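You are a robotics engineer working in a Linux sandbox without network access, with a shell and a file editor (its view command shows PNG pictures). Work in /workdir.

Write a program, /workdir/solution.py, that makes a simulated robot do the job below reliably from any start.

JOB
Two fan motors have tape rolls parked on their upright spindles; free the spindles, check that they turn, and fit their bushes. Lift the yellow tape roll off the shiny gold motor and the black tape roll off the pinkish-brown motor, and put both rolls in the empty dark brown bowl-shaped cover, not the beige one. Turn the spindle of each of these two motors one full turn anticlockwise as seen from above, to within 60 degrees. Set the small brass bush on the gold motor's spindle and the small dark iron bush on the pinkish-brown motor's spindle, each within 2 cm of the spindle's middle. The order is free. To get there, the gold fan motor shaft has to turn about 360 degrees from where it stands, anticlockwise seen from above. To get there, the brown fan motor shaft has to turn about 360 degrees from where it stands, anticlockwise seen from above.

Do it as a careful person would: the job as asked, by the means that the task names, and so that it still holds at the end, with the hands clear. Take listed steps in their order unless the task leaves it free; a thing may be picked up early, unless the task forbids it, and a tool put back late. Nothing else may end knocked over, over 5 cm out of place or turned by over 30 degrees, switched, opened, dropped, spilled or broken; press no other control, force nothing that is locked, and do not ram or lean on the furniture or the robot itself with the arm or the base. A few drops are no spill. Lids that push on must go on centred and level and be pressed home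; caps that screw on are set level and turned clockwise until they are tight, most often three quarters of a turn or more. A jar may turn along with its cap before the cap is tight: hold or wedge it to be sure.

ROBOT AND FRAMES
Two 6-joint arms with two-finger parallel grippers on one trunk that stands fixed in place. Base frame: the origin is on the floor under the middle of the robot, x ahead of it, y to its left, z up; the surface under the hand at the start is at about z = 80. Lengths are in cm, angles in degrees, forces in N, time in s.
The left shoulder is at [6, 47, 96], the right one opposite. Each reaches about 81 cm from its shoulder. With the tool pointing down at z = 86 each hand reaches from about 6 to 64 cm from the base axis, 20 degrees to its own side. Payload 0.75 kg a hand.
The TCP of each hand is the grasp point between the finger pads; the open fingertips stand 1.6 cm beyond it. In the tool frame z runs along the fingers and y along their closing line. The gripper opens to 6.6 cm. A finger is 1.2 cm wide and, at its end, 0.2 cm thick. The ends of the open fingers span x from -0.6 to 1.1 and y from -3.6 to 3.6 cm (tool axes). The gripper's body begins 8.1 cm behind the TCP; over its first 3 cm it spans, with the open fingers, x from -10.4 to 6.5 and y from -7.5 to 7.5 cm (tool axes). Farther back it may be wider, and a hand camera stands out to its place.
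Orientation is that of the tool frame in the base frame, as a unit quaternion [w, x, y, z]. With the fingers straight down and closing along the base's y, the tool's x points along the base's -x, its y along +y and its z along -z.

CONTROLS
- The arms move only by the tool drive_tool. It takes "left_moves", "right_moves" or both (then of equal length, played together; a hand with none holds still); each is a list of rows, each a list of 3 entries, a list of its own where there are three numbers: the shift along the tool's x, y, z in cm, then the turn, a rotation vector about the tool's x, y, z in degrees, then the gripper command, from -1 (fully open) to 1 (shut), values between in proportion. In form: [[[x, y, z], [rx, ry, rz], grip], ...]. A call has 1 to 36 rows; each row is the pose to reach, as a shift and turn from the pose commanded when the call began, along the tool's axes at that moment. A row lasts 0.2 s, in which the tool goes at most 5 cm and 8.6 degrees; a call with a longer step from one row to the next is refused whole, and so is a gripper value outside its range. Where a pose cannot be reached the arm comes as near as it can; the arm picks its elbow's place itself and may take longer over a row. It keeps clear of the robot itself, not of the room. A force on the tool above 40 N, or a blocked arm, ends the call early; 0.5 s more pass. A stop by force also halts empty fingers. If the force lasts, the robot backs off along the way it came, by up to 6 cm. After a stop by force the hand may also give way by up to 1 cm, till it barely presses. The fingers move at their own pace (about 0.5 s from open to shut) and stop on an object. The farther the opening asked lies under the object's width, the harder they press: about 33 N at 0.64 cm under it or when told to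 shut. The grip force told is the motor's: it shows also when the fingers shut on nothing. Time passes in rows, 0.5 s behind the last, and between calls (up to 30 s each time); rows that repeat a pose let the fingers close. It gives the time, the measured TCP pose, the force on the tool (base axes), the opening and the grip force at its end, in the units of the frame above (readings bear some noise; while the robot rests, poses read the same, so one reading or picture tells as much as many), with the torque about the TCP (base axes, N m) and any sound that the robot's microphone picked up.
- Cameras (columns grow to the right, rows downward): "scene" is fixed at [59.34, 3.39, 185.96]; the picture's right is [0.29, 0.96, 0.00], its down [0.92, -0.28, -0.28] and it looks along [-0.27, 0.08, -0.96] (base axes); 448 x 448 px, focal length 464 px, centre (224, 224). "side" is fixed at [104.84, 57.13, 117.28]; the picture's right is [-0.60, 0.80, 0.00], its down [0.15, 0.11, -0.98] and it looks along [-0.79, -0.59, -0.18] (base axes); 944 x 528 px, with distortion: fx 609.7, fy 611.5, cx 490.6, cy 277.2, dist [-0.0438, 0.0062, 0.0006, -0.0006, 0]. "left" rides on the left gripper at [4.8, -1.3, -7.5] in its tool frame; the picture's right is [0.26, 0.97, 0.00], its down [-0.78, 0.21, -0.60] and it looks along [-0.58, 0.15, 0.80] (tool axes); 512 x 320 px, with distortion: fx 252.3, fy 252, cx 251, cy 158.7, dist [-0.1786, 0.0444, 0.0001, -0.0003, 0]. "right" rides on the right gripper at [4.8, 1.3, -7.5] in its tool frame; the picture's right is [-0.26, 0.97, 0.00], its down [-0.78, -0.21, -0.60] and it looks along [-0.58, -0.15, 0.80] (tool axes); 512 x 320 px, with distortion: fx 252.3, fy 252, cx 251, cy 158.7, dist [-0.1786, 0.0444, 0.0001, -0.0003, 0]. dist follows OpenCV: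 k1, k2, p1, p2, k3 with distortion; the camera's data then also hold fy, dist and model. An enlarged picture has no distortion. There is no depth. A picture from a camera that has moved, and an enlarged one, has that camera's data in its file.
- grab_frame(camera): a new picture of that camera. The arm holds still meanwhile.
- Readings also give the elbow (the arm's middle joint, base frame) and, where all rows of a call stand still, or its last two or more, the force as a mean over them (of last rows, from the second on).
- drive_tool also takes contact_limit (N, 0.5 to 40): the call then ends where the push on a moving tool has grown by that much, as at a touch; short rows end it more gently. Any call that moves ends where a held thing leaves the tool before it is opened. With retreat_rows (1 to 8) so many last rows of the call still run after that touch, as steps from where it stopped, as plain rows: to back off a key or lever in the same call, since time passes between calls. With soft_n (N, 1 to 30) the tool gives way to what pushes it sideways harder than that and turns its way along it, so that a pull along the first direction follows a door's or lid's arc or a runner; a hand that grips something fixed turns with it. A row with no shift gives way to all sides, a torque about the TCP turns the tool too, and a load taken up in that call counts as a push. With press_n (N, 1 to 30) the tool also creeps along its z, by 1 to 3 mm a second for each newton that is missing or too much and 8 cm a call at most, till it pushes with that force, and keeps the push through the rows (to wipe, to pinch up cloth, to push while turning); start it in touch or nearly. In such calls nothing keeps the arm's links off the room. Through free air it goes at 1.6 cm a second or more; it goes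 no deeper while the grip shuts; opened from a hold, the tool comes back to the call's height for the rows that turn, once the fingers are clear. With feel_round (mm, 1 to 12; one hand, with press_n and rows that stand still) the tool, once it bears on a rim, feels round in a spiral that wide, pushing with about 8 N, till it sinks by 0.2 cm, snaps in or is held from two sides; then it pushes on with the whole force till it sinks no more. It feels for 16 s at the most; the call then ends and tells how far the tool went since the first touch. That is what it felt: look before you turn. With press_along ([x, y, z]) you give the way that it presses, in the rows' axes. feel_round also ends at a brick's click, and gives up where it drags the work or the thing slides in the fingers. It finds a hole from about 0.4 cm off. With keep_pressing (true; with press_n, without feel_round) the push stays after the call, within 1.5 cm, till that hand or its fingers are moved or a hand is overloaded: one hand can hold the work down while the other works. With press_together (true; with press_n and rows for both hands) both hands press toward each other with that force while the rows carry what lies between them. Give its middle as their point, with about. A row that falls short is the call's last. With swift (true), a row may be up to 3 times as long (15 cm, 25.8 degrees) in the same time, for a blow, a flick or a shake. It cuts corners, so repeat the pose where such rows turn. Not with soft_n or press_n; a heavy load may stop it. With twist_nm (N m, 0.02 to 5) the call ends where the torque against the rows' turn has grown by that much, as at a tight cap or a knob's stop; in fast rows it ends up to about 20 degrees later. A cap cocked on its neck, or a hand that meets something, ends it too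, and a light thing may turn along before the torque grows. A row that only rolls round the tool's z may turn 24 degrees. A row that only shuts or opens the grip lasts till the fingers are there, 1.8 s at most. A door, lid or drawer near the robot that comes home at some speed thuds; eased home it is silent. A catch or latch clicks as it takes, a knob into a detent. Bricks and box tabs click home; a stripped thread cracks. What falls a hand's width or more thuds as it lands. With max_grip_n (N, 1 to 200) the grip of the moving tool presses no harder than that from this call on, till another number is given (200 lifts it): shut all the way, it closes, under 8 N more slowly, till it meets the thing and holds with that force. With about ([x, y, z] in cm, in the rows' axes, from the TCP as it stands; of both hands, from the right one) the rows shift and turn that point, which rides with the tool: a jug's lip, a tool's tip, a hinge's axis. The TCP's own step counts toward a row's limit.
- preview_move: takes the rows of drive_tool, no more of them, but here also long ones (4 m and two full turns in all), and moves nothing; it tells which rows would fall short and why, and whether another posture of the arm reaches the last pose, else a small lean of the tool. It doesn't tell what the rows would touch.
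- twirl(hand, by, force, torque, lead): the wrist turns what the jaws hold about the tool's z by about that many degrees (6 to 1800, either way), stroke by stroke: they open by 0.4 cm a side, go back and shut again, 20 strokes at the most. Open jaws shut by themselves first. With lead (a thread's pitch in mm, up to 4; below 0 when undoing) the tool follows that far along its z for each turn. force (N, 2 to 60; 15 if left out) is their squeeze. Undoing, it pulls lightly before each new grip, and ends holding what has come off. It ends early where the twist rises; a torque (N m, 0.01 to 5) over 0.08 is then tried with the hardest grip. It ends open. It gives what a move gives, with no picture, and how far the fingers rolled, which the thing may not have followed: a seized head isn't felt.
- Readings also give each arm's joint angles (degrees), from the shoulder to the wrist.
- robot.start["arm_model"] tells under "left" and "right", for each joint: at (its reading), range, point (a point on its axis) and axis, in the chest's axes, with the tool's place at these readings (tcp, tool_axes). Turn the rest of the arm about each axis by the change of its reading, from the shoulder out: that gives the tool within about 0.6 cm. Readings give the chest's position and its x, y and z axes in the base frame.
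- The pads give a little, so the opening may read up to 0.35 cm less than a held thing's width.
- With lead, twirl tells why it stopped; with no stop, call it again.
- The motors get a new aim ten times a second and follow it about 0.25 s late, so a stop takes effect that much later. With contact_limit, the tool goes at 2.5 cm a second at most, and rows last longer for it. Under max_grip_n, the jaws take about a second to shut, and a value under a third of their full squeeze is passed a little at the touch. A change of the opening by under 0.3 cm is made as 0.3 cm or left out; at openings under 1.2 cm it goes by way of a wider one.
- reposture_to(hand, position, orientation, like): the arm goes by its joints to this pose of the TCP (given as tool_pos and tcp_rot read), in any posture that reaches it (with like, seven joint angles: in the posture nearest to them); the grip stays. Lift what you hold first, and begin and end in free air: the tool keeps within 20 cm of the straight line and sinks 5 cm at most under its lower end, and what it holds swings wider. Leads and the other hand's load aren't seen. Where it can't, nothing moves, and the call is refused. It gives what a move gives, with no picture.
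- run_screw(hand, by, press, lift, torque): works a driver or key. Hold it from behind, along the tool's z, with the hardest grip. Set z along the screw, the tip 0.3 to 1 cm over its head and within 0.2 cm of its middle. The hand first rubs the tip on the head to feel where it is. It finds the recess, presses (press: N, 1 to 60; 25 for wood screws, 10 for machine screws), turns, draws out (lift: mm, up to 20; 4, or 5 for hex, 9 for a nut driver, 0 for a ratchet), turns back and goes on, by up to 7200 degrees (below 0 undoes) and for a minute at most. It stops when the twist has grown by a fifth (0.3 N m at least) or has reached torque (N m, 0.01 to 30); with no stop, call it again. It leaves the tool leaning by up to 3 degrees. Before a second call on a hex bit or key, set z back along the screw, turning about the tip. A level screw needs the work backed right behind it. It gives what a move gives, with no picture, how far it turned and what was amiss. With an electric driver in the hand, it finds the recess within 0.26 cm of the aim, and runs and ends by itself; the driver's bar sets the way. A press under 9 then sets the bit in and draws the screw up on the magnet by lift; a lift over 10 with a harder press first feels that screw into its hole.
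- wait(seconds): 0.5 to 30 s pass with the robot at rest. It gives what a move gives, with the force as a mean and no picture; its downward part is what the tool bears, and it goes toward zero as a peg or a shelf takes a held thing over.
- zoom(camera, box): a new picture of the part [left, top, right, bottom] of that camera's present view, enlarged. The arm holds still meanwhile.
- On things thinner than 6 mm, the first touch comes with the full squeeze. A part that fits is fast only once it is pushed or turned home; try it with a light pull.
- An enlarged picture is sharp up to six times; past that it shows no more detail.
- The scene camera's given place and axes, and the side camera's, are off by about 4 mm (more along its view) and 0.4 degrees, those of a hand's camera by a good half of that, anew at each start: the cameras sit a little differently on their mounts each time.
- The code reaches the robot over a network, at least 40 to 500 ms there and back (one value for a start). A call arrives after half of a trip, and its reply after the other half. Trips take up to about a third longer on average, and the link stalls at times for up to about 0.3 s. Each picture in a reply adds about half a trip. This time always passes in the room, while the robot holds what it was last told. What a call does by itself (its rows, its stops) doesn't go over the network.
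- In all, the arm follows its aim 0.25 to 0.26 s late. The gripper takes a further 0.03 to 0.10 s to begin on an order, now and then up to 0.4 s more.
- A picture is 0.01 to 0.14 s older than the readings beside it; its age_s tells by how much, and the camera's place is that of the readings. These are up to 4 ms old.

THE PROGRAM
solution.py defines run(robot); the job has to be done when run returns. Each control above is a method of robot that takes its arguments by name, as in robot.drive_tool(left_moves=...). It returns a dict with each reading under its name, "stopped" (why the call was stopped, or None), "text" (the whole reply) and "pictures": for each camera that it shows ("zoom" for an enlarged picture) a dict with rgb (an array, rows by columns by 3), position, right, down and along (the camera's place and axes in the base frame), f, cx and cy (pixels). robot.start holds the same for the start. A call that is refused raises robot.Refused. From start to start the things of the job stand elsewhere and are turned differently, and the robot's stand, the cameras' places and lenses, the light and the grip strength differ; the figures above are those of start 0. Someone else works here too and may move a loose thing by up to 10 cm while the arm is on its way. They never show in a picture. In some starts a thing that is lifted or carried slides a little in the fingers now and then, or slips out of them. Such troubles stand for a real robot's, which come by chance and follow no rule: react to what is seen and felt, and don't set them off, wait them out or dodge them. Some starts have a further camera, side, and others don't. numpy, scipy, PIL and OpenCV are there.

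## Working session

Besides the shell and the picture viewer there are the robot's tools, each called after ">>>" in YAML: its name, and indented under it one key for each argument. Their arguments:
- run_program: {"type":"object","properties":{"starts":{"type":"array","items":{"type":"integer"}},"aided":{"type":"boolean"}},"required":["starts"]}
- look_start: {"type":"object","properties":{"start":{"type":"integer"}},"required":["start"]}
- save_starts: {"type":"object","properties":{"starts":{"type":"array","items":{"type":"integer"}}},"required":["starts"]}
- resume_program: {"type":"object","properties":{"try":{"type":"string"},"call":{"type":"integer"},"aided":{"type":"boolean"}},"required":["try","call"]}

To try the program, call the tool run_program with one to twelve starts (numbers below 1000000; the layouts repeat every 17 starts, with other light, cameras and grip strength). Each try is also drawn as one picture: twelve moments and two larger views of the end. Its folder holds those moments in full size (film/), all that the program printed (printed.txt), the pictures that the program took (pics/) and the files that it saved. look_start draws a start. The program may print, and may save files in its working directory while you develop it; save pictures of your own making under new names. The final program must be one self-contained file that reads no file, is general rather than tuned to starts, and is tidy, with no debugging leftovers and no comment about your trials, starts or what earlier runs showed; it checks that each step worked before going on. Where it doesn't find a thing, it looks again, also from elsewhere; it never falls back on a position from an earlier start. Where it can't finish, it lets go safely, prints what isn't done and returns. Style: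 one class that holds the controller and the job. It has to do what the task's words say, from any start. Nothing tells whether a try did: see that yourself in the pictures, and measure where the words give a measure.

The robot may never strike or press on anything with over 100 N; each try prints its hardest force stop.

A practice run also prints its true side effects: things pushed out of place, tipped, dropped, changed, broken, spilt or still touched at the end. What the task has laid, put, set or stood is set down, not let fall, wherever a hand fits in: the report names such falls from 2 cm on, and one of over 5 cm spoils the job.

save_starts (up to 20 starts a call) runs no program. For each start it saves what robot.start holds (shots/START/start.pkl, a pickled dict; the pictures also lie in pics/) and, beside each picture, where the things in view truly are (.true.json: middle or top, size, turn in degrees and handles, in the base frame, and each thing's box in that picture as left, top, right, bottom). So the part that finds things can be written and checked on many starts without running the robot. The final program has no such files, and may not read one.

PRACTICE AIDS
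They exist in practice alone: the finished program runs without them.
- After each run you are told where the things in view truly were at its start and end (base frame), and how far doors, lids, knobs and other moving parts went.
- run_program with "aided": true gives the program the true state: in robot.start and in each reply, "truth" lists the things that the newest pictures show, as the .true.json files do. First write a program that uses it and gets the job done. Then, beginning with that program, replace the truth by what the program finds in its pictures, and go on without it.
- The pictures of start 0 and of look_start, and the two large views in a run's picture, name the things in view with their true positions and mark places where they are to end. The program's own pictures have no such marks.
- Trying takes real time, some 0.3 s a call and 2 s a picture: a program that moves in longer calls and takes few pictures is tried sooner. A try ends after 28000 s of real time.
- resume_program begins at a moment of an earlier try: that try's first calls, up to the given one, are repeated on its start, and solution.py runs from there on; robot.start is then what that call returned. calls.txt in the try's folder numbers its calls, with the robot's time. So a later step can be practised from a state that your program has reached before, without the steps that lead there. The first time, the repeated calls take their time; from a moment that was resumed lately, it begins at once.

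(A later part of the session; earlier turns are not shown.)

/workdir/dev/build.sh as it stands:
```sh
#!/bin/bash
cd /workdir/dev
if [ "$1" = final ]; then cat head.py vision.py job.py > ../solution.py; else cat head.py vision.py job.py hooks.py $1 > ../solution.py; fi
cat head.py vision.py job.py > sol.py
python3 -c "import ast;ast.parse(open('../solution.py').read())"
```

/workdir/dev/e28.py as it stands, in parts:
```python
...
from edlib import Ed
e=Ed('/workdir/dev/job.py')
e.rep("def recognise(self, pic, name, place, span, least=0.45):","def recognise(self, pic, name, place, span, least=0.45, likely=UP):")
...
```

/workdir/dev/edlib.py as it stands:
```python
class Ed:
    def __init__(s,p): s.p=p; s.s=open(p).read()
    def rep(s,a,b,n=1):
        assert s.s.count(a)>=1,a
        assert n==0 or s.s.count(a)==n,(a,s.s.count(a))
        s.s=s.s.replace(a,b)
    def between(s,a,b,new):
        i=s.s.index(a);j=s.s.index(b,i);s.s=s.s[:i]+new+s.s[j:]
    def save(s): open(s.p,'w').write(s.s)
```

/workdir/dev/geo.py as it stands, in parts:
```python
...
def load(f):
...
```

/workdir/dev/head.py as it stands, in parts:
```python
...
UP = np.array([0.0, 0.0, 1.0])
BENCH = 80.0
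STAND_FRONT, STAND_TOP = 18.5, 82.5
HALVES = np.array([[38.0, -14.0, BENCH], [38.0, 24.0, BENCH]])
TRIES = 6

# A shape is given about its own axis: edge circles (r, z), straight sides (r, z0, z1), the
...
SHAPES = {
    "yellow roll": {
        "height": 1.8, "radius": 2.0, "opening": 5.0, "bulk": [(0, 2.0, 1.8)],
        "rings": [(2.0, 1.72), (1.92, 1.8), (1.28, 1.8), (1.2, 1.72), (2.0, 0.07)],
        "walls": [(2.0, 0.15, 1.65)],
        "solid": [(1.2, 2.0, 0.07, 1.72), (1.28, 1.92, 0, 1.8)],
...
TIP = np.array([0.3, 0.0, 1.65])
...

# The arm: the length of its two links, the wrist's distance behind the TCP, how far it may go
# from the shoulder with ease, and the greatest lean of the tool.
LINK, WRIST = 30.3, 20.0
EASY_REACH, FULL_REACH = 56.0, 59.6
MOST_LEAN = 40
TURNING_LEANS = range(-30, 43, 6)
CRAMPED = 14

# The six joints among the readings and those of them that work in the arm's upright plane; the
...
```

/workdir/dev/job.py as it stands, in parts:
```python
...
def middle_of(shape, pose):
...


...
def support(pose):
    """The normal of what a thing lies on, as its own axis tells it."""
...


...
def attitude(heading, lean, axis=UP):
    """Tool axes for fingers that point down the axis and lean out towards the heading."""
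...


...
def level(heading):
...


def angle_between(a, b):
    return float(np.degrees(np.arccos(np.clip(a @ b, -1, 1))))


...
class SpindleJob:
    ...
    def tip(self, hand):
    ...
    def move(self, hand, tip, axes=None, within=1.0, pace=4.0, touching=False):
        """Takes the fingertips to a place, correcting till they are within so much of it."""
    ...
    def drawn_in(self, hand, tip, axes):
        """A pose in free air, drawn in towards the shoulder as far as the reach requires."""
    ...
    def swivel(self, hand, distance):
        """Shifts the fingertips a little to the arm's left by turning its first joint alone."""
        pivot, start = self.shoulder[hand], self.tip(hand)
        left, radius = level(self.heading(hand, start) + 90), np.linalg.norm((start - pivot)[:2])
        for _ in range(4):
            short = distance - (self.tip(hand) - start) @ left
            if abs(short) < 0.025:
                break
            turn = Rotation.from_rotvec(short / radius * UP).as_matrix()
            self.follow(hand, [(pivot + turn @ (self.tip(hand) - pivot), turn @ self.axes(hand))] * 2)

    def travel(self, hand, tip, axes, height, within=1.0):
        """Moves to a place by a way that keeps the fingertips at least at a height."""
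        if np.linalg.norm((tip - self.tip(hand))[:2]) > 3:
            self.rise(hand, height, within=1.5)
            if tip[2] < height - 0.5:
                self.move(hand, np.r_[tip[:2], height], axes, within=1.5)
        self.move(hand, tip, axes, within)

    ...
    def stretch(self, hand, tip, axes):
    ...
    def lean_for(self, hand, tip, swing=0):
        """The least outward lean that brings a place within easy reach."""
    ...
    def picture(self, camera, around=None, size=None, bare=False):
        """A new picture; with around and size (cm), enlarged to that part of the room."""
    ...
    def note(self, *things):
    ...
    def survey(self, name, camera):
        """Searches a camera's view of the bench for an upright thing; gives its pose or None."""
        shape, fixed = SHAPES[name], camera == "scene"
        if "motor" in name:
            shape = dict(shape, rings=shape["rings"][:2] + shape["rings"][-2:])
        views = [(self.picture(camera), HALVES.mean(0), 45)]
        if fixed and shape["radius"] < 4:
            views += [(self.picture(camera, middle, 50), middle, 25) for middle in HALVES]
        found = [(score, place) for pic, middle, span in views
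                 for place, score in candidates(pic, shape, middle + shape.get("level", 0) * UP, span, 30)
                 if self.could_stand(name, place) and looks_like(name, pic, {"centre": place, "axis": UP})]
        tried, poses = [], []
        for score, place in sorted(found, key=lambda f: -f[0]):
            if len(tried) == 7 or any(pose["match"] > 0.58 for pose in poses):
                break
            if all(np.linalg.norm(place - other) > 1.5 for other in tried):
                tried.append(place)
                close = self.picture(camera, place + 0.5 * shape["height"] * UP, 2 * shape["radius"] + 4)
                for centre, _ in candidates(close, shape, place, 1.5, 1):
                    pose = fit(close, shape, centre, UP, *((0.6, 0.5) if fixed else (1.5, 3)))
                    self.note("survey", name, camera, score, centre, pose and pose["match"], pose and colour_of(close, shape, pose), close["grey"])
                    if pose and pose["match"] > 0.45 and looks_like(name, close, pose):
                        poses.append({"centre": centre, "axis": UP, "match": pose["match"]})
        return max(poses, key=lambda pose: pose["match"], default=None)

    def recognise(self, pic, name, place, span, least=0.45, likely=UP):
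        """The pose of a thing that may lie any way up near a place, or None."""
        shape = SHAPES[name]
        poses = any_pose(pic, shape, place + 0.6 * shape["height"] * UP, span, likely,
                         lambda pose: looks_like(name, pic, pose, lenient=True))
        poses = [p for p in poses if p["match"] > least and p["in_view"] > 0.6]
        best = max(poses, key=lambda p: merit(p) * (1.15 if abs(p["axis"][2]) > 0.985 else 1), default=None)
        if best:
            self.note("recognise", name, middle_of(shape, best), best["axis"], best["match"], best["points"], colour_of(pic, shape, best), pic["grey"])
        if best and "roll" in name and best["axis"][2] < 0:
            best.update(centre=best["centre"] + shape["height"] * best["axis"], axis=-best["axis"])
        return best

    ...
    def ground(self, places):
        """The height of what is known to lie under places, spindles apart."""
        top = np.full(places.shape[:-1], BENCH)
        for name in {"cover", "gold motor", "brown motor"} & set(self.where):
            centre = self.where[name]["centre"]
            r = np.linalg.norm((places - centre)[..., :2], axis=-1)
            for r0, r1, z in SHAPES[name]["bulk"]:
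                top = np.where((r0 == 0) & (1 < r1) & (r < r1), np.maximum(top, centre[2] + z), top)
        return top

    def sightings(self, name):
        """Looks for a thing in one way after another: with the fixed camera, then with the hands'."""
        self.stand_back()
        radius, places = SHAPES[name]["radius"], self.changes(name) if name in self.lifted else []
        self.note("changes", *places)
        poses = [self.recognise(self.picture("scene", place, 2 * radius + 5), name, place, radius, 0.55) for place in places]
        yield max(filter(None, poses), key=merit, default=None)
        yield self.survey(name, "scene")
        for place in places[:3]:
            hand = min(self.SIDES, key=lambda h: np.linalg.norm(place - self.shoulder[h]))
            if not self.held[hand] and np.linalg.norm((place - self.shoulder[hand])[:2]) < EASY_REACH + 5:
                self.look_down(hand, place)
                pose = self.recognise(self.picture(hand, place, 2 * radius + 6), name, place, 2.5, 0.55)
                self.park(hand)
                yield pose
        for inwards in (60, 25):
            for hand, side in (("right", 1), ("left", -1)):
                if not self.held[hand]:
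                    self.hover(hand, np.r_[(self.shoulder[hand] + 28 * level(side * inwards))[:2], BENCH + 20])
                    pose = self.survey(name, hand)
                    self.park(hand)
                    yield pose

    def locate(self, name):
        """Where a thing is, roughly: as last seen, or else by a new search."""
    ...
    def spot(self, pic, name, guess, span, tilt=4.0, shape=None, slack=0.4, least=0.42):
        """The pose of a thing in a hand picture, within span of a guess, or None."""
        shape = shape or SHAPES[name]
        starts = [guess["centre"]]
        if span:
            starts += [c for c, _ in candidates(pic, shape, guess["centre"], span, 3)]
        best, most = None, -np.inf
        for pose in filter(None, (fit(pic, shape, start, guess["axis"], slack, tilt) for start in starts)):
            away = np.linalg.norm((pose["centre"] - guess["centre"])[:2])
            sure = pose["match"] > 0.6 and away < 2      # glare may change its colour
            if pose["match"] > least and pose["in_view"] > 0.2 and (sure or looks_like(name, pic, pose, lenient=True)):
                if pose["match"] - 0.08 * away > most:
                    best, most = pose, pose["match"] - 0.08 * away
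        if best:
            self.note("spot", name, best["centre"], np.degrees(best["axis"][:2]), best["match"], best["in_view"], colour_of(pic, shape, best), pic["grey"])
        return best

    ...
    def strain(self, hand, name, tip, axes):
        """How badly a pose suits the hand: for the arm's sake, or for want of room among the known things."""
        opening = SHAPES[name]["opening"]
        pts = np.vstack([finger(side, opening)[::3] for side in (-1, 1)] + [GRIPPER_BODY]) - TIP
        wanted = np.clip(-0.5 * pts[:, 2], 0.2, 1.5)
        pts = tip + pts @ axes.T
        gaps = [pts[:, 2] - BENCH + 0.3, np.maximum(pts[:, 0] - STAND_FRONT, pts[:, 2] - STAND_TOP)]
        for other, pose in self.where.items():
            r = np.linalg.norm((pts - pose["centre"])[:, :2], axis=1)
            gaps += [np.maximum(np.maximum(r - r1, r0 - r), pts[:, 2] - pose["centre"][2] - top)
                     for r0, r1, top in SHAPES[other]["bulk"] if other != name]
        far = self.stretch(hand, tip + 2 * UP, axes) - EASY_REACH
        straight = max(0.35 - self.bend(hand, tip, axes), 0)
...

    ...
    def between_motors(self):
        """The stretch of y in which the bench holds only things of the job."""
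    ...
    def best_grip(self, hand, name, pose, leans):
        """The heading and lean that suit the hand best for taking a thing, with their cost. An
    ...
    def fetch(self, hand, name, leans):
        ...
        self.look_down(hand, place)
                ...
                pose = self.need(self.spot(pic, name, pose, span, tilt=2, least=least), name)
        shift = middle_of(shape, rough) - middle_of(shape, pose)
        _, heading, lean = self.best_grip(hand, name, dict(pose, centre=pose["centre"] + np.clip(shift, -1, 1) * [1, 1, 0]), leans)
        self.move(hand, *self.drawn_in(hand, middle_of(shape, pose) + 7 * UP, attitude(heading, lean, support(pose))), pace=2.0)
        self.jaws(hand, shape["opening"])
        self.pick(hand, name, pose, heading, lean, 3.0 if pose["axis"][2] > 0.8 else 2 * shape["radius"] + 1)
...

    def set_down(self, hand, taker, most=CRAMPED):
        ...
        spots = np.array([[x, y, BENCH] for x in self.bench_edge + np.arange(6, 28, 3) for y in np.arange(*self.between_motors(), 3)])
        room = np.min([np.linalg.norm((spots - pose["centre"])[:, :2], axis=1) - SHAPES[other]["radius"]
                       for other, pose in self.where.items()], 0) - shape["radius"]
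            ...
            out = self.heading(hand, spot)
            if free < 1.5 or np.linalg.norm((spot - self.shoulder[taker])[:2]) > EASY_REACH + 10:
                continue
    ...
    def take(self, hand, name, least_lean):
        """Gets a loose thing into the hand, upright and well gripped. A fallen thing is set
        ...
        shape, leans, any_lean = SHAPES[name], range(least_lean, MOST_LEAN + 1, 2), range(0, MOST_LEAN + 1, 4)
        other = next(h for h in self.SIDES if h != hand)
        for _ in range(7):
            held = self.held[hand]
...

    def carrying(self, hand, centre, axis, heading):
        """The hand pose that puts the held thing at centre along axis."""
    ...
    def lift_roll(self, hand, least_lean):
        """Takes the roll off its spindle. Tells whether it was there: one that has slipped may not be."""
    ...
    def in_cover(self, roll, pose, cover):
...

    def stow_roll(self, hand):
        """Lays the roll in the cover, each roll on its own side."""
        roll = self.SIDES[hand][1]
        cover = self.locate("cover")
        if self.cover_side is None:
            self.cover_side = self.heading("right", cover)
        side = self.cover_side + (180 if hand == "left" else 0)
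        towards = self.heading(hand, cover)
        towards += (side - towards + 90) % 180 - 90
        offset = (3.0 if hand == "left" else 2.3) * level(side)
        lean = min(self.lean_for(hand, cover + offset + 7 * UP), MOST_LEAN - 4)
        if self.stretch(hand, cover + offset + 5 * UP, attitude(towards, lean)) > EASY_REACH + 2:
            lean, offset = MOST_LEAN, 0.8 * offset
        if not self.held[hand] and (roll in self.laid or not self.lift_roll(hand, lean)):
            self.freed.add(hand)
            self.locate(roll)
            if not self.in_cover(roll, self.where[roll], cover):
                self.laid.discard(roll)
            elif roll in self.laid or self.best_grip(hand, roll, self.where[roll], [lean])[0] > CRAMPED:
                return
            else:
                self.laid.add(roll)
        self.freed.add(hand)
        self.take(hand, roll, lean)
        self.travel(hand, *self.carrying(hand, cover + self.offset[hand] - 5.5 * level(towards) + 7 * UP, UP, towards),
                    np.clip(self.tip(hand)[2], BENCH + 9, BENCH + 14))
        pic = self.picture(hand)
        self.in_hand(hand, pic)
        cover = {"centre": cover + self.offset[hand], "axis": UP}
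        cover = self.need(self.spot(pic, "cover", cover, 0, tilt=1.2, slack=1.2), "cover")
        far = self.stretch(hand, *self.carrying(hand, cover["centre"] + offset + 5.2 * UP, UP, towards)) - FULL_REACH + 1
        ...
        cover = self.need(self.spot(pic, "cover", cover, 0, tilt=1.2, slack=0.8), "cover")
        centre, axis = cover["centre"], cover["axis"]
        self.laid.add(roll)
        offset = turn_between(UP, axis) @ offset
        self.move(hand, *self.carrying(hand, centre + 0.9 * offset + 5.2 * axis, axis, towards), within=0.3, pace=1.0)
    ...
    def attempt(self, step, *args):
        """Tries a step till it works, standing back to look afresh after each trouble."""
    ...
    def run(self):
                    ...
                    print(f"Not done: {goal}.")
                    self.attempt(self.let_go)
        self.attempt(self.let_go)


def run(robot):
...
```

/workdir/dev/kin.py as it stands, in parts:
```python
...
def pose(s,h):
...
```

View /workdir/runs/028_start65/film.png

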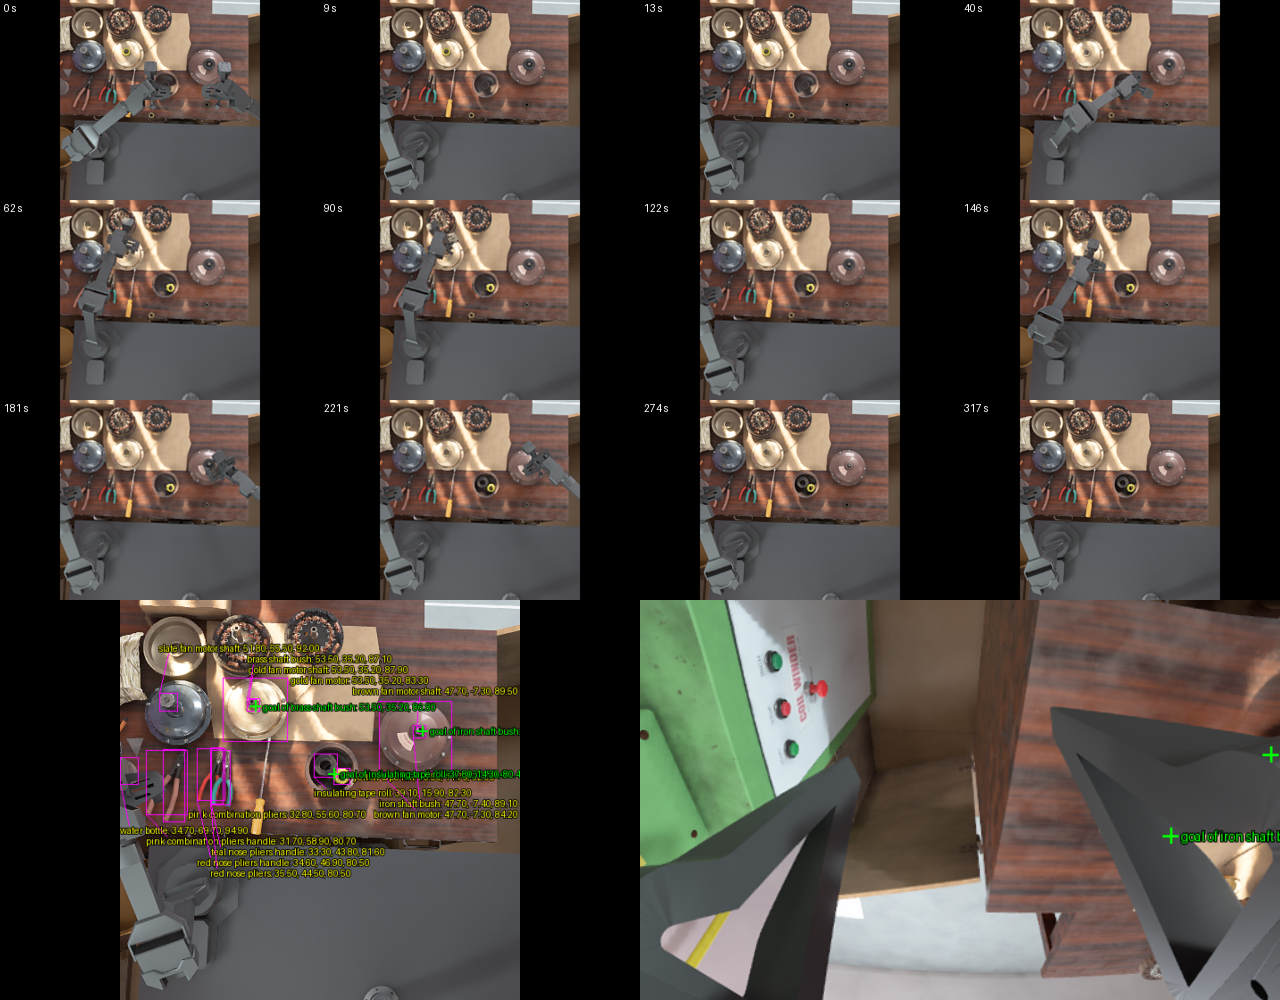

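```bash
cd /workdir; python3 - <<'E'
import re,glob,collections,numpy as np
D=collections.defaultdict(list)
for r in sorted(glob.glob('runs/02[2-8]*')):
    L=open(r+'/notes.txt').read().splitlines()
    for i,l in enumerate(L):
        m=re.match(r'\[(\d+) \d+s\] spot (\w+ ?\w*) \[.*?\] \[.*?\] ([\d.]+) ([\d.]+)',l)
        if m:
            inh=i+1<len(L) and 'in hand' in L[i+1]
            D[(m[2].strip(),inh)].append((float(m[3]),r[5:],m[1]))
for k,v in sorted(D.items()):
    v.sort(); print(k,len(v),'p5 %.2f'%v[len(v)//20][0],v[:4])
E
grep -h TROUBLE runs/02[2-4]*/notes.txt runs/028*/notes.txt | cut -d']' -f2 | sort | uniq -c
```

```text
('black roll', False) 113 p5 0.66 [(0.63, '022_start28', '126'), (0.64, '022_start22', '138'), (0.65, '024_start37', '132'), (0.65, '025_start43', '172')]
('black roll', True) 96 p5 0.45 [(0.44, '022_start22', '148'), (0.44, '022_start27', '142'), (0.44, '025_start44', '173'), (0.44, '028_start60', '140')]
('brass bush', False) 202 p5 0.53 [(0.49, '024_start38', '127'), (0.49, '028_start63', '113'), (0.51, '026_start50', '164'), (0.51, '028_start60', '119')]
('brass bush', True) 261 p5 0.66 [(0.48, '026_start49', '133'), (0.61, '028_start63', '107'), (0.61, '028_start67', '120'), (0.62, '022_start23', '113')]
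('brown motor', False) 500 p5 0.57 [(0.48, '022_start28', '156'), (0.5, '025_start43', '222'), (0.51, '027_start59', '480'), (0.52, '026_start49', '290')]
('cover', False) 174 p5 0.55 [(0.49, '023_start31', '149'), (0.5, '027_start56', '221'), (0.52, '027_start57', '67'), (0.53, '023_start46', '137')]
('gold motor', False) 519 p5 0.53 [(0.49, '028_start63', '24'), (0.49, '028_start67', '31'), (0.5, '024_start38', '24'), (0.5, '028_start63', '25')]
('iron bush', False) 203 p5 0.52 [(0.48, '022_start28', '191'), (0.49, '027_start55', '209'), (0.49, '028_start66', '198'), (0.5, '025_start42', '354')]
('iron bush', True) 257 p5 0.65 [(0.59, '022_start28', '213'), (0.61, '022_start22', '220'), (0.61, '022_start28', '207'), (0.62, '022_start28', '209')]
('yellow roll', False) 114 p5 0.60 [(0.57, '024_start29', '24'), (0.58, '022_start29', '24'), (0.58, '023_start29', '24'), (0.59, '025_start45', '25')]
('yellow roll', True) 96 p5 0.56 [(0.55, '024_start29', '40'), (0.55, '024_start38', '39'), (0.55, '025_start45', '78'), (0.55, '028_start63', '40')]
      1  TROUBLE the brass bush is not where it was looked for
      9  TROUBLE the iron bush is not where it was looked for
      1  TROUBLE the iron bush slipped out of the fingers
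     29  TROUBLE the right hand cannot reach so far
      1  TROUBLE the right hand was stopped: stopped in row 1 (right hand): the force on the tool passed its limit at 40 N (the readings are from after the stop); the commanded pose is now the measured one
```

```bash
cd /workdir; for n in 412 414 483 562 649 664 684 685 695 821 823 887; do sed -n "${n}p" dev/job.py; done; sed -n 340,352p dev/job.py
```

```text
        motors = [pose["centre"] for other, pose in self.where.items() if "motor" in other and SHAPES[name]["radius"] < 4]
                and any(np.linalg.norm((place - shoulder)[:2]) < FULL_REACH + 12 for shoulder in self.shoulder.values()))
        poses = [self.recognise(self.picture("scene", place, 2 * radius + 5), name, place, radius, 0.55) for place in places]
        pose = self.spot(pic, motor, guess, span, tilt, shape) or self.spot(pic, motor, guess, span, tilt, shape, slack=1.2)
            if np.linalg.norm(pose["centre"] - last["centre"]) < 0.8 and angle_between(pose["axis"], last["axis"]) < 2.5:
        self.held[hand] = {"name": name, "centre": axes.T @ (pose["centre"] - tip) * [1, 0, 1] + TIP, "axis": axes.T @ pose["axis"]}
        _, heading, lean = self.best_grip(hand, name, dict(pose, centre=pose["centre"] + np.clip(shift, -1, 1) * [1, 1, 0]), leans)
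        self.move(hand, *self.drawn_in(hand, middle_of(shape, pose) + 7 * UP, attitude(heading, lean, support(pose))), pace=2.0)
        spots = np.array([[x, y, BENCH] for x in self.bench_edge + np.arange(6, 28, 3) for y in np.arange(*self.between_motors(), 3)])
        far = self.stretch(hand, *self.carrying(hand, cover["centre"] + offset + 5.2 * UP, UP, towards)) - FULL_REACH + 1
        self.move(hand, *self.carrying(hand, cover["centre"] + 0.7 * offset + 5.8 * UP, cover["axis"], towards), within=0.4)
        return self.carrying(hand, spindle["centre"] + top * spindle["axis"] + out * level(heading) + up * UP, axis, heading)

    def stand_back(self):
        for hand in self.SIDES:
            if not self.held[hand] and self.opening(hand) < 3.5:
                self.jaws(hand, 4.0)
            self.park(hand)

    # ---- seeing

    @staticmethod
    def camera_axes(pic):
        return np.stack([pic["right"], pic["down"], pic["along"]], 1)
```

```bash
cd /workdir; cat > dev/e29.py <<'E'
import sys; sys.path.insert(0,'/workdir/dev')
from edlib import Ed
e=Ed('/workdir/dev/job.py')
e.rep('''        motors = [pose["centre"] for other, pose in self.where.items() if "motor" in other and SHAPES[name]["radius"] < 4]
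        return (place[0] > STAND_FRONT and all(np.linalg.norm((place - motor)[:2]) > 8 for motor in motors)
                and any(np.linalg.norm((place - shoulder)[:2]) < FULL_REACH + 12 for shoulder in self.shoulder.values()))
''','''        on_motor = any(apart(place, pose["centre"]) <= 8 for other, pose in self.where.items() if "motor" in other)
        in_reach = any(apart(place, shoulder) < FULL_REACH + 12 for shoulder in self.shoulder.values())
        return place[0] > STAND_FRONT and in_reach and not (on_motor and SHAPES[name]["radius"] < 4)
''')
e.rep('''def angle_between(a, b):''','''def apart(a, b):
    """The distance between places as seen from above."""
    return np.linalg.norm((a - b)[..., :2], axis=-1)


def angle_between(a, b):''')
e.rep('np.linalg.norm((start - pivot)[:2])','apart(start, pivot)')
e.rep('np.linalg.norm((tip - self.tip(hand))[:2])','apart(tip, self.tip(hand))')
e.rep('np.linalg.norm((places - centre)[..., :2], axis=-1)','apart(places, centre)')
e.rep('np.linalg.norm((place - self.shoulder[hand])[:2])','apart(place, self.shoulder[hand])')
e.rep('np.linalg.norm((pose["centre"] - guess["centre"])[:2])','apart(pose["centre"], guess["centre"])')
e.rep('np.linalg.norm((pts - pose["centre"])[:, :2], axis=1)','apart(pts, pose["centre"])')
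e.rep('np.linalg.norm((spots - pose["centre"])[:, :2], axis=1)','apart(spots, pose["centre"])')
e.rep('np.linalg.norm((spot - self.shoulder[taker])[:2])','apart(spot, self.shoulder[taker])')
e.rep('''        poses = [self.recognise(self.picture("scene", place, 2 * radius + 5), name, place, radius, 0.55) for place in places]
''','''        poses = [self.recognise(self.picture("scene", place, 2 * radius + 5), name, place, radius, 0.55)
                 for place in places]
''')
e.rep('''        pose = self.spot(pic, motor, guess, span, tilt, shape) or self.spot(pic, motor, guess, span, tilt, shape, slack=1.2)
''','''        pose = (self.spot(pic, motor, guess, span, tilt, shape)
                or self.spot(pic, motor, guess, span, tilt, shape, slack=1.2))
''')
e.rep('''            if np.linalg.norm(pose["centre"] - last["centre"]) < 0.8 and angle_between(pose["axis"], last["axis"]) < 2.5:
''','''            shift = np.linalg.norm(pose["centre"] - last["centre"])
            if shift < 0.8 and angle_between(pose["axis"], last["axis"]) < 2.5:
''')
e.rep('''        self.held[hand] = {"name": name, "centre": axes.T @ (pose["centre"] - tip) * [1, 0, 1] + TIP, "axis": axes.T @ pose["axis"]}
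''','''        self.held[hand] = {"name": name, "centre": axes.T @ (pose["centre"] - tip) * [1, 0, 1] + TIP,
                           "axis": axes.T @ pose["axis"]}
''')
e.rep('''        shift = middle_of(shape, rough) - middle_of(shape, pose)
        _, heading, lean = self.best_grip(hand, name, dict(pose, centre=pose["centre"] + np.clip(shift, -1, 1) * [1, 1, 0]), leans)
        self.move(hand, *self.drawn_in(hand, middle_of(shape, pose) + 7 * UP, attitude(heading, lean, support(pose))), pace=2.0)
''','''        shift = np.clip(middle_of(shape, rough) - middle_of(shape, pose), -1, 1) * [1, 1, 0]
        _, heading, lean = self.best_grip(hand, name, dict(pose, centre=pose["centre"] + shift), leans)
        axes = attitude(heading, lean, support(pose))
        self.move(hand, *self.drawn_in(hand, middle_of(shape, pose) + 7 * UP, axes), pace=2.0)
''')
e.rep('''        spots = np.array([[x, y, BENCH] for x in self.bench_edge + np.arange(6, 28, 3) for y in np.arange(*self.between_motors(), 3)])
''','''        spots = np.array([[x, y, BENCH] for x in self.bench_edge + np.arange(6, 28, 3)
                          for y in np.arange(*self.between_motors(), 3)])
''')
e.rep('''        far = self.stretch(hand, *self.carrying(hand, cover["centre"] + offset + 5.2 * UP, UP, towards)) - FULL_REACH + 1
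''','''        centre, axis = cover["centre"], cover["axis"]
        far = self.stretch(hand, *self.carrying(hand, centre + offset + 5.2 * UP, UP, towards)) - FULL_REACH + 1
''')
e.rep('''self.carrying(hand, cover["centre"] + 0.7 * offset + 5.8 * UP, cover["axis"], towards)''','''self.carrying(hand, centre + 0.7 * offset + 5.8 * UP, axis, towards)''')
e.rep('''        return self.carrying(hand, spindle["centre"] + top * spindle["axis"] + out * level(heading) + up * UP, axis, heading)
''','''        foot = spindle["centre"] + top * spindle["axis"] + out * level(heading) + up * UP
        return self.carrying(hand, foot, axis, heading)
''')
e.rep('''        if best:
            self.note("recognise"''','''        best and self.note("recognise"''')
e.rep('''        if best:
            self.note("spot"''','''        best and self.note("spot"''')
e.rep('''        for score, place in sorted(found, key=lambda f: -f[0]):''','''        for _, place in sorted(found, key=lambda f: -f[0]):''')
e.rep('self.note("survey", name, camera, score, centre','self.note("survey", name, camera, 0.0, centre')
e.rep('''                    self.attempt(self.let_go)
        self.attempt(self.let_go)
''','''                    self.attempt(self.let_go)
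        if not self.attempt(self.let_go):
            print("Not done: clearing the hands.")
''')
e.save()
E
python3 dev/e29.py; cat > dev/final.py <<'E'
import re
s=''.join(open('/workdir/dev/'+f).read() for f in ('head.py','vision.py','job.py'))
s=re.sub(r'(?m)^ *(best and )?self\.(note|trails)\(.*\n','',s)
s=re.sub(r'    def (note|trails)\(self, \*things\):\n        pass\n\n','',s)
s=re.sub(r'\n{4,}','\n\n\n',s)
s=re.sub(r'([^\n])\n\n(def |class )',r'\1\n\n\n\2',s)
s=re.sub(r'([^\n])\n(def |class )',r'\1\n\n\n\2',s)
open('/workdir/solution.py','w').write(s.rstrip()+'\n')
E
dev/build.sh; python3 dev/final.py; python3 - <<'E'
import ast,builtins
src=open('/workdir/solution.py').read(); t=ast.parse(src)
print(len(src.splitlines()),'lines; max',max(map(len,src.splitlines())))
# unused locals / names / methods
for f in ast.walk(t):
    if isinstance(f,ast.FunctionDef):
        st={n.id for n in ast.walk(f) if isinstance(n,ast.Name) and isinstance(n.ctx,ast.Store)}|{a.arg for a in f.args.args}
        ld={n.id for n in ast.walk(f) if isinstance(n,ast.Name) and isinstance(n.ctx,ast.Load)}
        u=st-ld-{'_','self'}
        if u: print(f.name,'unused',u)
        if src.count(f.name)<2: print('unused def',f.name)
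g={x.id for n in t.body if isinstance(n,ast.Assign) for tg in n.targets for x in ast.walk(tg) if isinstance(x,ast.Name)}
import re
print([n for n in g if len(re.findall(r'\b'+n+r'\b',src))<2])
print([a for a in set(re.findall(r'self\.(\w+)',src)) if len(re.findall(r'(self\.|def |    )'+a+r'\b',src))<2])
print(re.findall(r'.*(?:note|truth|open\(|pickle).*',src))
E
```

```text
1301 lines; max 120
unused def __init__
[]
[]
[]
```

```bash
cd /workdir; python3 - <<'E'
import json,glob,numpy as np
for s in range(17):
    T={}
    for f in glob.glob(f'shots/{s}/pics/*.true.json'):
        d=json.load(open(f)); d=d if isinstance(d,list) else d.get('things',d)
        for t in d: T[t['name']]=t
    g=lambda n:np.array((T[n].get('middle') or T[n].get('top')))[:2] if n in T else np.full(2,np.nan)
    sh=g('brown fan motor')-[48,-12]
    c=g('scorched motor cover')
    print(s,'shift',sh.round(1),'cover',(c-sh).round(1),'dR %.1f'%np.linalg.norm(c-[6,-47]),'brass',(g('brass shaft bush')-sh).round(1),'iron',(g('iron shaft bush')-sh).round(1))
E
```

```text
Traceback (most recent call last):
  File "<stdin>", line 8, in <module>
  File "<stdin>", line 7, in <lambda>
IndexError: too many indices for array: array is 0-dimensional, but 1 were indexed
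```

```bash
cd /workdir; head -c 600 shots/0/pics/*scene.true.json; echo; python3 - <<'E'
import json,glob,numpy as np
for s in range(17):
    T={}
    for f in glob.glob(f'shots/{s}/pics/*.true.json'):
        d=json.load(open(f)); d=d if isinstance(d,list) else d.get('things',d)
        for t in d: T[t['name']]=t
    def g(n):
        if n not in T: return np.full(3,np.nan)
        for k in('middle','top','position','pos','centre','center','xyz','at'):
            if k in T[n] and np.ndim(T[n][k])==1: return np.array(T[n][k],float)
        return np.full(3,np.nan)
    sh=g('brown fan motor')-[48,-12,84.2]
    c=g('scorched motor cover')
    print(s,'shift',sh.round(1),'cover',(c-sh).round(1)[:2],'dR %.1f'%np.linalg.norm(c[:2]-[6,-47]),'brass',(g('brass shaft bush')-sh).round(1)[:2],'iron',(g('iron shaft bush')-sh).round(1)[:2])
E
```

```text
{"time_s": 0.0, "things": [{"name": "yellow tape roll", "centre": [53.5, 30.2, 87.3], "size": [4.0, 4.0, 1.8], "yaw": -90.0, "tilt": 0, "foot_top_z": [86.4, 88.2], "box": [325, 282, 346, 302]}, {"name": "cover", "top": [37.0, 9.0, 80.4], "size": [7.1, 7.1], "yaw": -90.0}, {"name": "insulating tape roll", "centre": [48.0, -12.0, 89.3], "size": [6.0, 5.7, 1.8], "yaw": -90.0, "tilt": 0, "foot_top_z": [88.4, 90.2], "box": [119, 311, 149, 342]}, {"name": "gold fan motor shaft", "centre": [53.5, 30.2, 87.9], "handles": [[53.5, 30.2, 88.5]], "moves": "turns", "axis": [0.0, 0.0, 1.0], "pivot": [53.5, 
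0 shift [0. 0. 0.] cover [37.  9.] dR 64.0 brass [25.5 13.5] iron [ 33.3 -10.1]
1 shift [5. 0. 0.] cover [28.3  4.5] dR 58.3 brass [24.5 16.3] iron [ 24.4 -11.1]
2 shift [0. 0. 0.] cover [34.3  7.2] dR 61.1 brass [34.9 19.2] iron [22.9 -7.4]
3 shift [0. 0. 0.] cover [30.8  6. ] dR 58.5 brass [36.4 17.2] iron [ 22.8 -13.5]
4 shift [0. 0. 0.] cover [37.  9.] dR 64.0 brass [23.2  9.7] iron [29.1 -1.9]
5 shift [0. 0. 0.] cover [37.  9.] dR 64.0 brass [24.5 15.5] iron [ 28.  -11.7]
6 shift [0. 0. 0.] cover [37.  9.] dR 64.0 brass [22.8 14.1] iron [30.6 -2.2]
7 shift [0. 0. 0.] cover [34.9  6.1] dR 60.5 brass [23.5 19.2] iron [28.3 -9.6]
8 shift [0. 0. 0.] cover [35.4  7.7] dR 62.1 brass [37.7 21.3] iron [ 23.7 -19.1]
9 shift [5. 0. 0.] cover [36.4  7.7] dR 65.2 brass [32.5 20.2] iron [25.9 -8.5]
10 shift [5. 0. 0.] cover [nan nan] dR nan brass [33.6 21. ] iron [24.2  1.9]
11 shift [0. 0. 0.] cover [37.  9.] dR 64.0 brass [26.3 12.3] iron [ 23.8 -15.6]
12 shift [0. 5. 0.] cover [37.6  9.8] dR 69.4 brass [27.2 15.3] iron [22.1  4.9]
13 shift [0. 0. 0.] cover [36.8  6.3] dR 61.6 brass [24.8 17.4] iron [25.6  7.8]
14 shift [0. 5. 0.] cover [37.9  9.5] dR 69.3 brass [21.8 16.2] iron [ 28.4 -12.7]
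15 shift [5. 0. 0.] cover [38.2  9. ] dR 67.2 brass [24.9  6.9] iron [ 23.5 -11.9]
16 shift [5. 0. 0.] cover [28.1  7.7] dR 61.0 brass [23.8 33.6] iron [ 27.6 -13. ]
```

```bash
cd /workdir; cat > dev/e30.py <<'E'
import sys; sys.path.insert(0,'/workdir/dev')
from edlib import Ed
e=Ed('/workdir/dev/job.py')
e.between('''    def stow_roll(self, hand):''','''        self.travel(hand, *self.carrying(hand, cover + self.offset[hand]''','''    def stow_roll(self, hand):
        """Gets this hand's roll into the cover, each roll on its own side. If the cover is too far
        for this hand, the other one takes the roll over."""
        roll, cover = self.SIDES[hand][1], self.locate("cover")
        carrier = hand if apart(cover, self.shoulder[hand]) < FARTHEST_COVER - self.tries else OTHER[hand]
        if self.cover_side is None:
            self.cover_side = self.heading("right", cover)
        side = self.cover_side + (180 if hand == "left" else 0)
        towards = self.heading(carrier, cover)
        towards += (side - towards + 90) % 180 - 90
        offset = (3.0 if hand == "left" else 2.3) * level(side)
        lean = min(self.lean_for(carrier, cover + offset + 7 * UP), MOST_LEAN - 4)
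        if self.stretch(carrier, cover + offset + 5 * UP, attitude(towards, lean)) > EASY_REACH + 2:
            lean, offset = MOST_LEAN, 0.8 * offset
        if not any(self.held.values()) and (roll in self.laid or not self.lift_roll(hand, lean)):
            self.freed.add(hand)
            self.locate(roll)
            if not self.in_cover(roll, self.where[roll], cover):
                self.laid.discard(roll)
            elif roll in self.laid or self.best_grip(carrier, roll, self.where[roll], [lean])[0] > CRAMPED:
                return
            else:
                self.laid.add(roll)
        self.freed.add(hand)
        self.take(carrier, roll, lean)
        self.lay_roll(carrier, roll, cover, offset, towards)

    def lay_roll(self, hand, roll, cover, offset, towards):
        """Lays the held roll in the cover, offset from its middle, and looks whether it lies there."""
''')
e.rep('''        other = next(h for h in self.SIDES if h != hand)
''','''        other = OTHER[hand]
''')
e.save()
e=Ed('/workdir/dev/head.py')
e.rep('''TRIES = 6
''','''OTHER = {"left": "right", "right": "left"}
TRIES = 6
''')
e.rep('''# The arm: the length of its two links, the wrist's distance behind the TCP, how far it may go
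# from the shoulder with ease, and the greatest lean of the tool.
LINK, WRIST = 30.3, 20.0
EASY_REACH, FULL_REACH = 56.0, 59.6
MOST_LEAN = 40
TURNING_LEANS = range(-30, 43, 6)
CRAMPED = 14
''','''# The arm: the length of its two links; the wrist's distance behind the TCP; how far the wrist
# goes from the shoulder; how far off the cover may be; the leans of the tool for carrying and for
# turning a fallen thing over; and the strain from which a pose counts as cramped.
LINK, WRIST = 30.3, 20.0
EASY_REACH, FULL_REACH = 56.0, 59.6
FARTHEST_COVER = 70.5
MOST_LEAN, TURNING_LEANS = 40, range(-30, 43, 6)
CRAMPED = 14
''')
e.save()
E
python3 dev/e30.py; cat > dev/x7.py <<'E'


_stow = SpindleJob.stow_roll
def _s(self, hand):
    global FARTHEST_COVER
    FARTHEST_COVER = 70.5 if hand == 'left' else 0
    return _stow(self, hand)
SpindleJob.stow_roll = _s
SpindleJob.turn_spindle = lambda self, hand: None
SpindleJob.fit_bush = lambda self, hand: None
E
dev/build.sh x7.py
```

```text
(no output)
```

>>> run_program:
  starts: [80,82,83]
  aided: true

```text
start 80: the program ran to its end; ended at 126 s after 113 calls; force stops 0; side effects: none; picture: runs/029_start80/film.png
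truly, at the start (base frame, cm): yellow tape roll middle [53.5, 35.2, 87.3], turned -90.0 degrees; cover top [37.6, 14.8, 80.4], turned -94.0 degrees; insulating tape roll middle [48.0, -7.0, 89.3], turned -90.0 degrees; gold fan motor shaft middle [53.5, 35.2, 87.9], turned to 0.0 degrees (shut 0.0, open 360.0); brown fan motor shaft middle [48.0, -7.0, 89.5], turned to 0.0 degrees (shut 0.0, open 360.0); brass shaft bush middle [27.2, 20.3, 80.7], turned -15.0 degrees; gold fan motor middle [53.5, 35.2, 83.3], turned -70.0 degrees; iron shaft bush middle [22.1, 9.9, 80.7], turned -1.0 degrees; brown fan motor middle [48.0, -7.0, 84.2], turned -90.0 degrees; teal nose pliers handle middle [33.3, 43.8, 81.6], turned to 1.0 degrees (shut 0.0, open 34.0); teal nose pliers middle [35.0, 41.5, 80.8], turned -5.0 degrees; yellow screwdriver middle [33.5, 32.3, 81.2], turned 85.0 degrees; red nose pliers middle [35.5, 44.5, 80.5], turned -15.0 degrees; slate fan motor shaft middle [51.8, 55.5, 92.0], turned to 0.0 degrees (shut 0.0, open 360.0); red nose pliers handle middle [34.6, 46.9, 80.5], turned to 2.0 degrees (shut 0.0, open 34.0); bottle cap middle [34.7, 69.7, 109.3], turned -30.0 degrees
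truly, at the end (base frame, cm): yellow tape roll middle [35.9, 12.6, 82.0], turned -180.0 degrees; cover top [37.4, 15.1, 80.4], turned -91.0 degrees; insulating tape roll middle [38.3, 17.1, 82.3], turned -129.0 degrees; gold fan motor shaft middle [53.5, 35.2, 87.9], turned to -0.0 degrees (shut 0.0, open 360.0); brown fan motor shaft middle [48.0, -7.0, 89.5], turned to -0.0 degrees (shut 0.0, open 360.0); brass shaft bush middle [27.2, 20.3, 80.7], turned -15.0 degrees; gold fan motor middle [53.5, 35.2, 83.3], turned -70.0 degrees; iron shaft bush middle [22.1, 9.9, 80.7], turned -1.0 degrees; brown fan motor middle [48.0, -7.0, 84.2], turned -90.0 degrees; bottle cap middle [34.7, 69.7, 109.3], turned -30.0 degrees; water bottle middle [34.7, 69.7, 94.9], turned -30.0 degrees; pink combination pliers middle [32.8, 55.6, 80.7], turned -19.0 degrees; pink combination pliers handle middle [31.7, 58.9, 80.7], turned to 5.0 degrees (shut 0.0, open 34.0); teal nose pliers handle middle [33.3, 43.8, 81.6], turned to 1.0 degrees (shut 0.0, open 34.0); slate fan motor shaft middle [51.8, 55.5, 92.0], turned to 0.0 degrees (shut 0.0, open 360.0); red nose pliers handle middle [34.6, 46.9, 80.5], turned to 2.0 degrees (shut 0.0, open 34.0)
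truly, parts that move: gold fan motor shaft turns from 0 (shut) to 360 (open) degrees: 0 at the start, 0 to 0 on the way, -0 at the end; brown fan motor shaft turns from 0 (shut) to 360 (open) degrees: 0 at the start, 0 to 0 on the way, -0 at the end; teal nose pliers handle turns from 0 (shut) to 34 (open) degrees: 1 at the start, 1 to 1 on the way, 1 at the end; slate fan motor shaft turns from 0 (shut) to 360 (open) degrees: 0 at the start, 0 to 0 on the way, 0 at the end; red nose pliers handle turns from 0 (shut) to 34 (open) degrees: 2 at the start, 2 to 2 on the way, 2 at the end; pink combination pliers handle turns from 0 (shut) to 34 (open) degrees: 5 at the start, 5 to 5 on the way, 5 at the end; capacitor drawer slides from 0 (shut) to 300 (open) mm: 0 at the start, 0 to 0 on the way, 0 at the end; tool drawer slides from 0 (shut) to 300 (open) mm: 0 at the start, 0 to 0 on the way, 0 at the end

start 82: the program ran to its end; ended at 153 s after 113 calls; force stops 0; side effects: none; picture: runs/029_start82/film.png
truly, at the start (base frame, cm): yellow tape roll middle [53.5, 35.2, 87.3], turned -90.0 degrees; cover top [37.9, 14.5, 80.4], turned -5.0 degrees; insulating tape roll middle [48.0, -7.0, 89.3], turned -90.0 degrees; gold fan motor shaft middle [53.5, 35.2, 87.9], turned to 0.0 degrees (shut 0.0, open 360.0); brown fan motor shaft middle [48.0, -7.0, 89.5], turned to 0.0 degrees (shut 0.0, open 360.0); brass shaft bush middle [21.8, 21.2, 80.7], turned 1.0 degrees; gold fan motor middle [53.5, 35.2, 83.3], turned -70.0 degrees; iron shaft bush middle [28.4, -7.7, 80.7], turned -21.0 degrees; brown fan motor middle [48.0, -7.0, 84.2], turned -90.0 degrees; yellow screwdriver middle [33.5, 32.3, 81.2], turned 85.0 degrees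; scorched motor cover middle [37.9, 14.5, 82.2], turned -5.0 degrees; teal nose pliers middle [35.0, 41.5, 80.8], turned -5.0 degrees; teal nose pliers handle middle [33.3, 43.8, 81.6], turned to 1.0 degrees (shut 0.0, open 34.0); red nose pliers middle [35.5, 44.5, 80.5], turned -15.0 degrees; red nose pliers handle middle [34.6, 46.9, 80.5], turned to 2.0 degrees (shut 0.0, open 34.0); slate fan motor shaft middle [51.8, 55.5, 92.0], turned to 0.0 degrees (shut 0.0, open 360.0)
truly, at the end (base frame, cm): yellow tape roll middle [36.7, 11.9, 82.0], turned 176.0 degrees; cover top [37.9, 14.5, 80.4], turned -5.0 degrees; insulating tape roll middle [38.9, 16.5, 82.4], turned -123.0 degrees; gold fan motor shaft middle [53.5, 35.2, 87.9], turned to -0.0 degrees (shut 0.0, open 360.0); brown fan motor shaft middle [48.0, -7.0, 89.5], turned to 0.0 degrees (shut 0.0, open 360.0); brass shaft bush middle [21.8, 21.2, 80.7], turned 1.0 degrees; gold fan motor middle [53.5, 35.2, 83.3], turned -70.0 degrees; iron shaft bush middle [28.4, -7.7, 80.7], turned -21.0 degrees; brown fan motor middle [48.0, -7.0, 84.2], turned -90.0 degrees; bottle cap middle [34.7, 69.7, 109.3], turned -30.0 degrees; water bottle middle [34.7, 69.7, 94.9], turned -30.0 degrees; pink combination pliers middle [32.8, 55.6, 80.7], turned -19.0 degrees; pink combination pliers handle middle [31.7, 58.9, 80.7], turned to 5.0 degrees (shut 0.0, open 34.0); teal nose pliers handle middle [33.3, 43.8, 81.6], turned to 1.0 degrees (shut 0.0, open 34.0); slate fan motor shaft middle [51.8, 55.5, 92.0], turned to 0.0 degrees (shut 0.0, open 360.0); red nose pliers handle middle [34.6, 46.9, 80.5], turned to 2.0 degrees (shut 0.0, open 34.0)
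truly, parts that move: gold fan motor shaft turns from 0 (shut) to 360 (open) degrees: 0 at the start, 0 to 0 on the way, -0 at the end; brown fan motor shaft turns from 0 (shut) to 360 (open) degrees: 0 at the start, 0 to 0 on the way, 0 at the end; teal nose pliers handle turns from 0 (shut) to 34 (open) degrees: 1 at the start, 1 to 1 on the way, 1 at the end; red nose pliers handle turns from 0 (shut) to 34 (open) degrees: 2 at the start, 2 to 2 on the way, 2 at the end; slate fan motor shaft turns from 0 (shut) to 360 (open) degrees: 0 at the start, 0 to 0 on the way, 0 at the end; pink combination pliers handle turns from 0 (shut) to 34 (open) degrees: 5 at the start, 5 to 5 on the way, 5 at the end; capacitor drawer slides from 0 (shut) to 300 (open) mm: 0 at the start, 0 to 0 on the way, 0 at the end; tool drawer slides from 0 (shut) to 300 (open) mm: 0 at the start, 0 to 0 on the way, 0 at the end

start 83: the program ran to its end; ended at 163 s after 121 calls; force stops 0; side effects: none; picture: runs/029_start83/film.png
truly, at the start (base frame, cm): yellow tape roll middle [58.5, 30.2, 87.3], turned -90.0 degrees; cover top [43.2, 9.0, 80.4], turned 92.0 degrees; insulating tape roll middle [53.0, -12.0, 89.3], turned -90.0 degrees; gold fan motor shaft middle [58.5, 30.2, 87.9], turned to 0.0 degrees (shut 0.0, open 360.0); brown fan motor shaft middle [53.0, -12.0, 89.5], turned to 0.0 degrees (shut 0.0, open 360.0); brass shaft bush middle [29.9, 6.9, 80.7], turned 119.0 degrees; gold fan motor middle [58.5, 30.2, 83.3], turned -70.0 degrees; iron shaft bush middle [28.5, -11.9, 80.7], turned 129.0 degrees; brown fan motor middle [53.0, -12.0, 84.2], turned -90.0 degrees; yellow screwdriver middle [38.5, 27.3, 81.2], turned 85.0 degrees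; scorched motor cover middle [43.2, 9.0, 82.2], turned 92.0 degrees; teal nose pliers middle [40.0, 36.5, 80.8], turned -5.0 degrees; teal nose pliers handle middle [38.3, 38.8, 81.6], turned to 1.0 degrees (shut 0.0, open 34.0); red nose pliers middle [40.5, 39.5, 80.5], turned -15.0 degrees; red nose pliers handle middle [39.6, 41.9, 80.5], turned to 2.0 degrees (shut 0.0, open 34.0); pink combination pliers middle [37.8, 50.6, 80.7], turned -19.0 degrees
truly, at the end (base frame, cm): yellow tape roll middle [41.5, 6.8, 82.0], turned 160.0 degrees; cover top [43.4, 9.1, 80.4], turned 90.0 degrees; insulating tape roll middle [44.7, 10.9, 82.3], turned -132.0 degrees; gold fan motor shaft middle [58.5, 30.2, 87.9], turned to -0.0 degrees (shut 0.0, open 360.0); brown fan motor shaft middle [53.0, -12.0, 89.5], turned to -0.0 degrees (shut 0.0, open 360.0); brass shaft bush middle [29.9, 6.9, 80.7], turned 119.0 degrees; gold fan motor middle [58.5, 30.2, 83.3], turned -70.0 degrees; iron shaft bush middle [28.5, -11.9, 80.7], turned 129.0 degrees; brown fan motor middle [53.0, -12.0, 84.2], turned -90.0 degrees; water bottle middle [39.7, 64.7, 94.9], turned -30.0 degrees; pink combination pliers middle [37.8, 50.6, 80.7], turned -19.0 degrees; pink combination pliers handle middle [36.7, 53.9, 80.7], turned to 5.0 degrees (shut 0.0, open 34.0); teal nose pliers handle middle [38.3, 38.8, 81.6], turned to 1.0 degrees (shut 0.0, open 34.0); red nose pliers handle middle [39.6, 41.9, 80.5], turned to 2.0 degrees (shut 0.0, open 34.0); red nose pliers middle [40.5, 39.5, 80.5], turned -15.0 degrees; slate fan motor shaft middle [56.8, 50.5, 92.0], turned to 0.0 degrees (shut 0.0, open 360.0)
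truly, parts that move: gold fan motor shaft turns from 0 (shut) to 360 (open) degrees: 0 at the start, 0 to 0 on the way, -0 at the end; brown fan motor shaft turns from 0 (shut) to 360 (open) degrees: 0 at the start, 0 to 0 on the way, -0 at the end; teal nose pliers handle turns from 0 (shut) to 34 (open) degrees: 1 at the start, 1 to 1 on the way, 1 at the end; red nose pliers handle turns from 0 (shut) to 34 (open) degrees: 2 at the start, 2 to 2 on the way, 2 at the end; pink combination pliers handle turns from 0 (shut) to 34 (open) degrees: 5 at the start, 5 to 5 on the way, 5 at the end; slate fan motor shaft turns from 0 (shut) to 360 (open) degrees: 0 at the start, 0 to 0 on the way, 0 at the end; capacitor drawer slides from 0 (shut) to 300 (open) mm: 0 at the start, 0 to 0 on the way, 0 at the end; tool drawer slides from 0 (shut) to 300 (open) mm: 0 at the start, 0 to 0 on the way, 0 at the end
```

```bash
cd /workdir; dev/build.sh; cp dev/job.py dev/job_v9.py; cp solution.py dev/hooked_v9.py; python3 dev/final.py; cp solution.py dev/final_v9.py; python3 -c "
import ast;s=open('solution.py').read();ast.parse(s);print(len(s.splitlines()),max(map(len,s.splitlines())))"; grep -n "note\|truth\|pickle\|open(" solution.py; tail -48 solution.py
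```

```text
1308 120
                break
        else:
            raise RuntimeError(f"the {bush} does not go on to the spindle")
        self.follow(hand, self.line(hand, *self.over_spindle(hand, 0, 0.1 - top, 0), pace=0.6), touching=True)
        self.release(hand, top + 1)
        if not self.seated(hand):
            raise RuntimeError(f"the {bush} is not seated")

    def look_round(self):
        for name in ("gold motor", "brown motor", "cover", "brass bush", "iron bush"):
            self.locate(name)

    def let_go(self):
        for hand in self.SIDES:
            if self.held[hand]:
                self.set_down(hand, hand, 2 * CRAMPED)
                self.park(hand)

    def attempt(self, step, *args):
        """Tries a step till it works, standing back to look afresh after each trouble."""
        for self.tries in range(TRIES):
            try:
                self.stand_back()
                if not self.tries:
                    self.before = self.picture("scene")
                step(*args)
                return True
            except (RuntimeError, ValueError, self.robot.Refused) as trouble:
                print(f"Trouble: {trouble}.")
                self.lag = {h: LAG.copy() for h in self.SIDES}
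        return False

    def run(self):
        self.attempt(self.look_round)
        for hand, (motor, roll, bush) in self.SIDES.items():
            for step, goal in ((self.stow_roll, f"putting the {roll} in the cover"),
                               (self.turn_spindle, f"turning the {motor}'s spindle"),
                               (self.fit_bush, f"fitting the {bush}")):
                ready = (step == self.stow_roll or hand in self.freed) and not any(self.held.values())
                if not (ready and self.attempt(step, hand)):
                    print(f"Not done: {goal}.")
                    self.attempt(self.let_go)
        if not self.attempt(self.let_go):
            print("Not done: clearing the hands.")


def run(robot):
    SpindleJob(robot).run()
```

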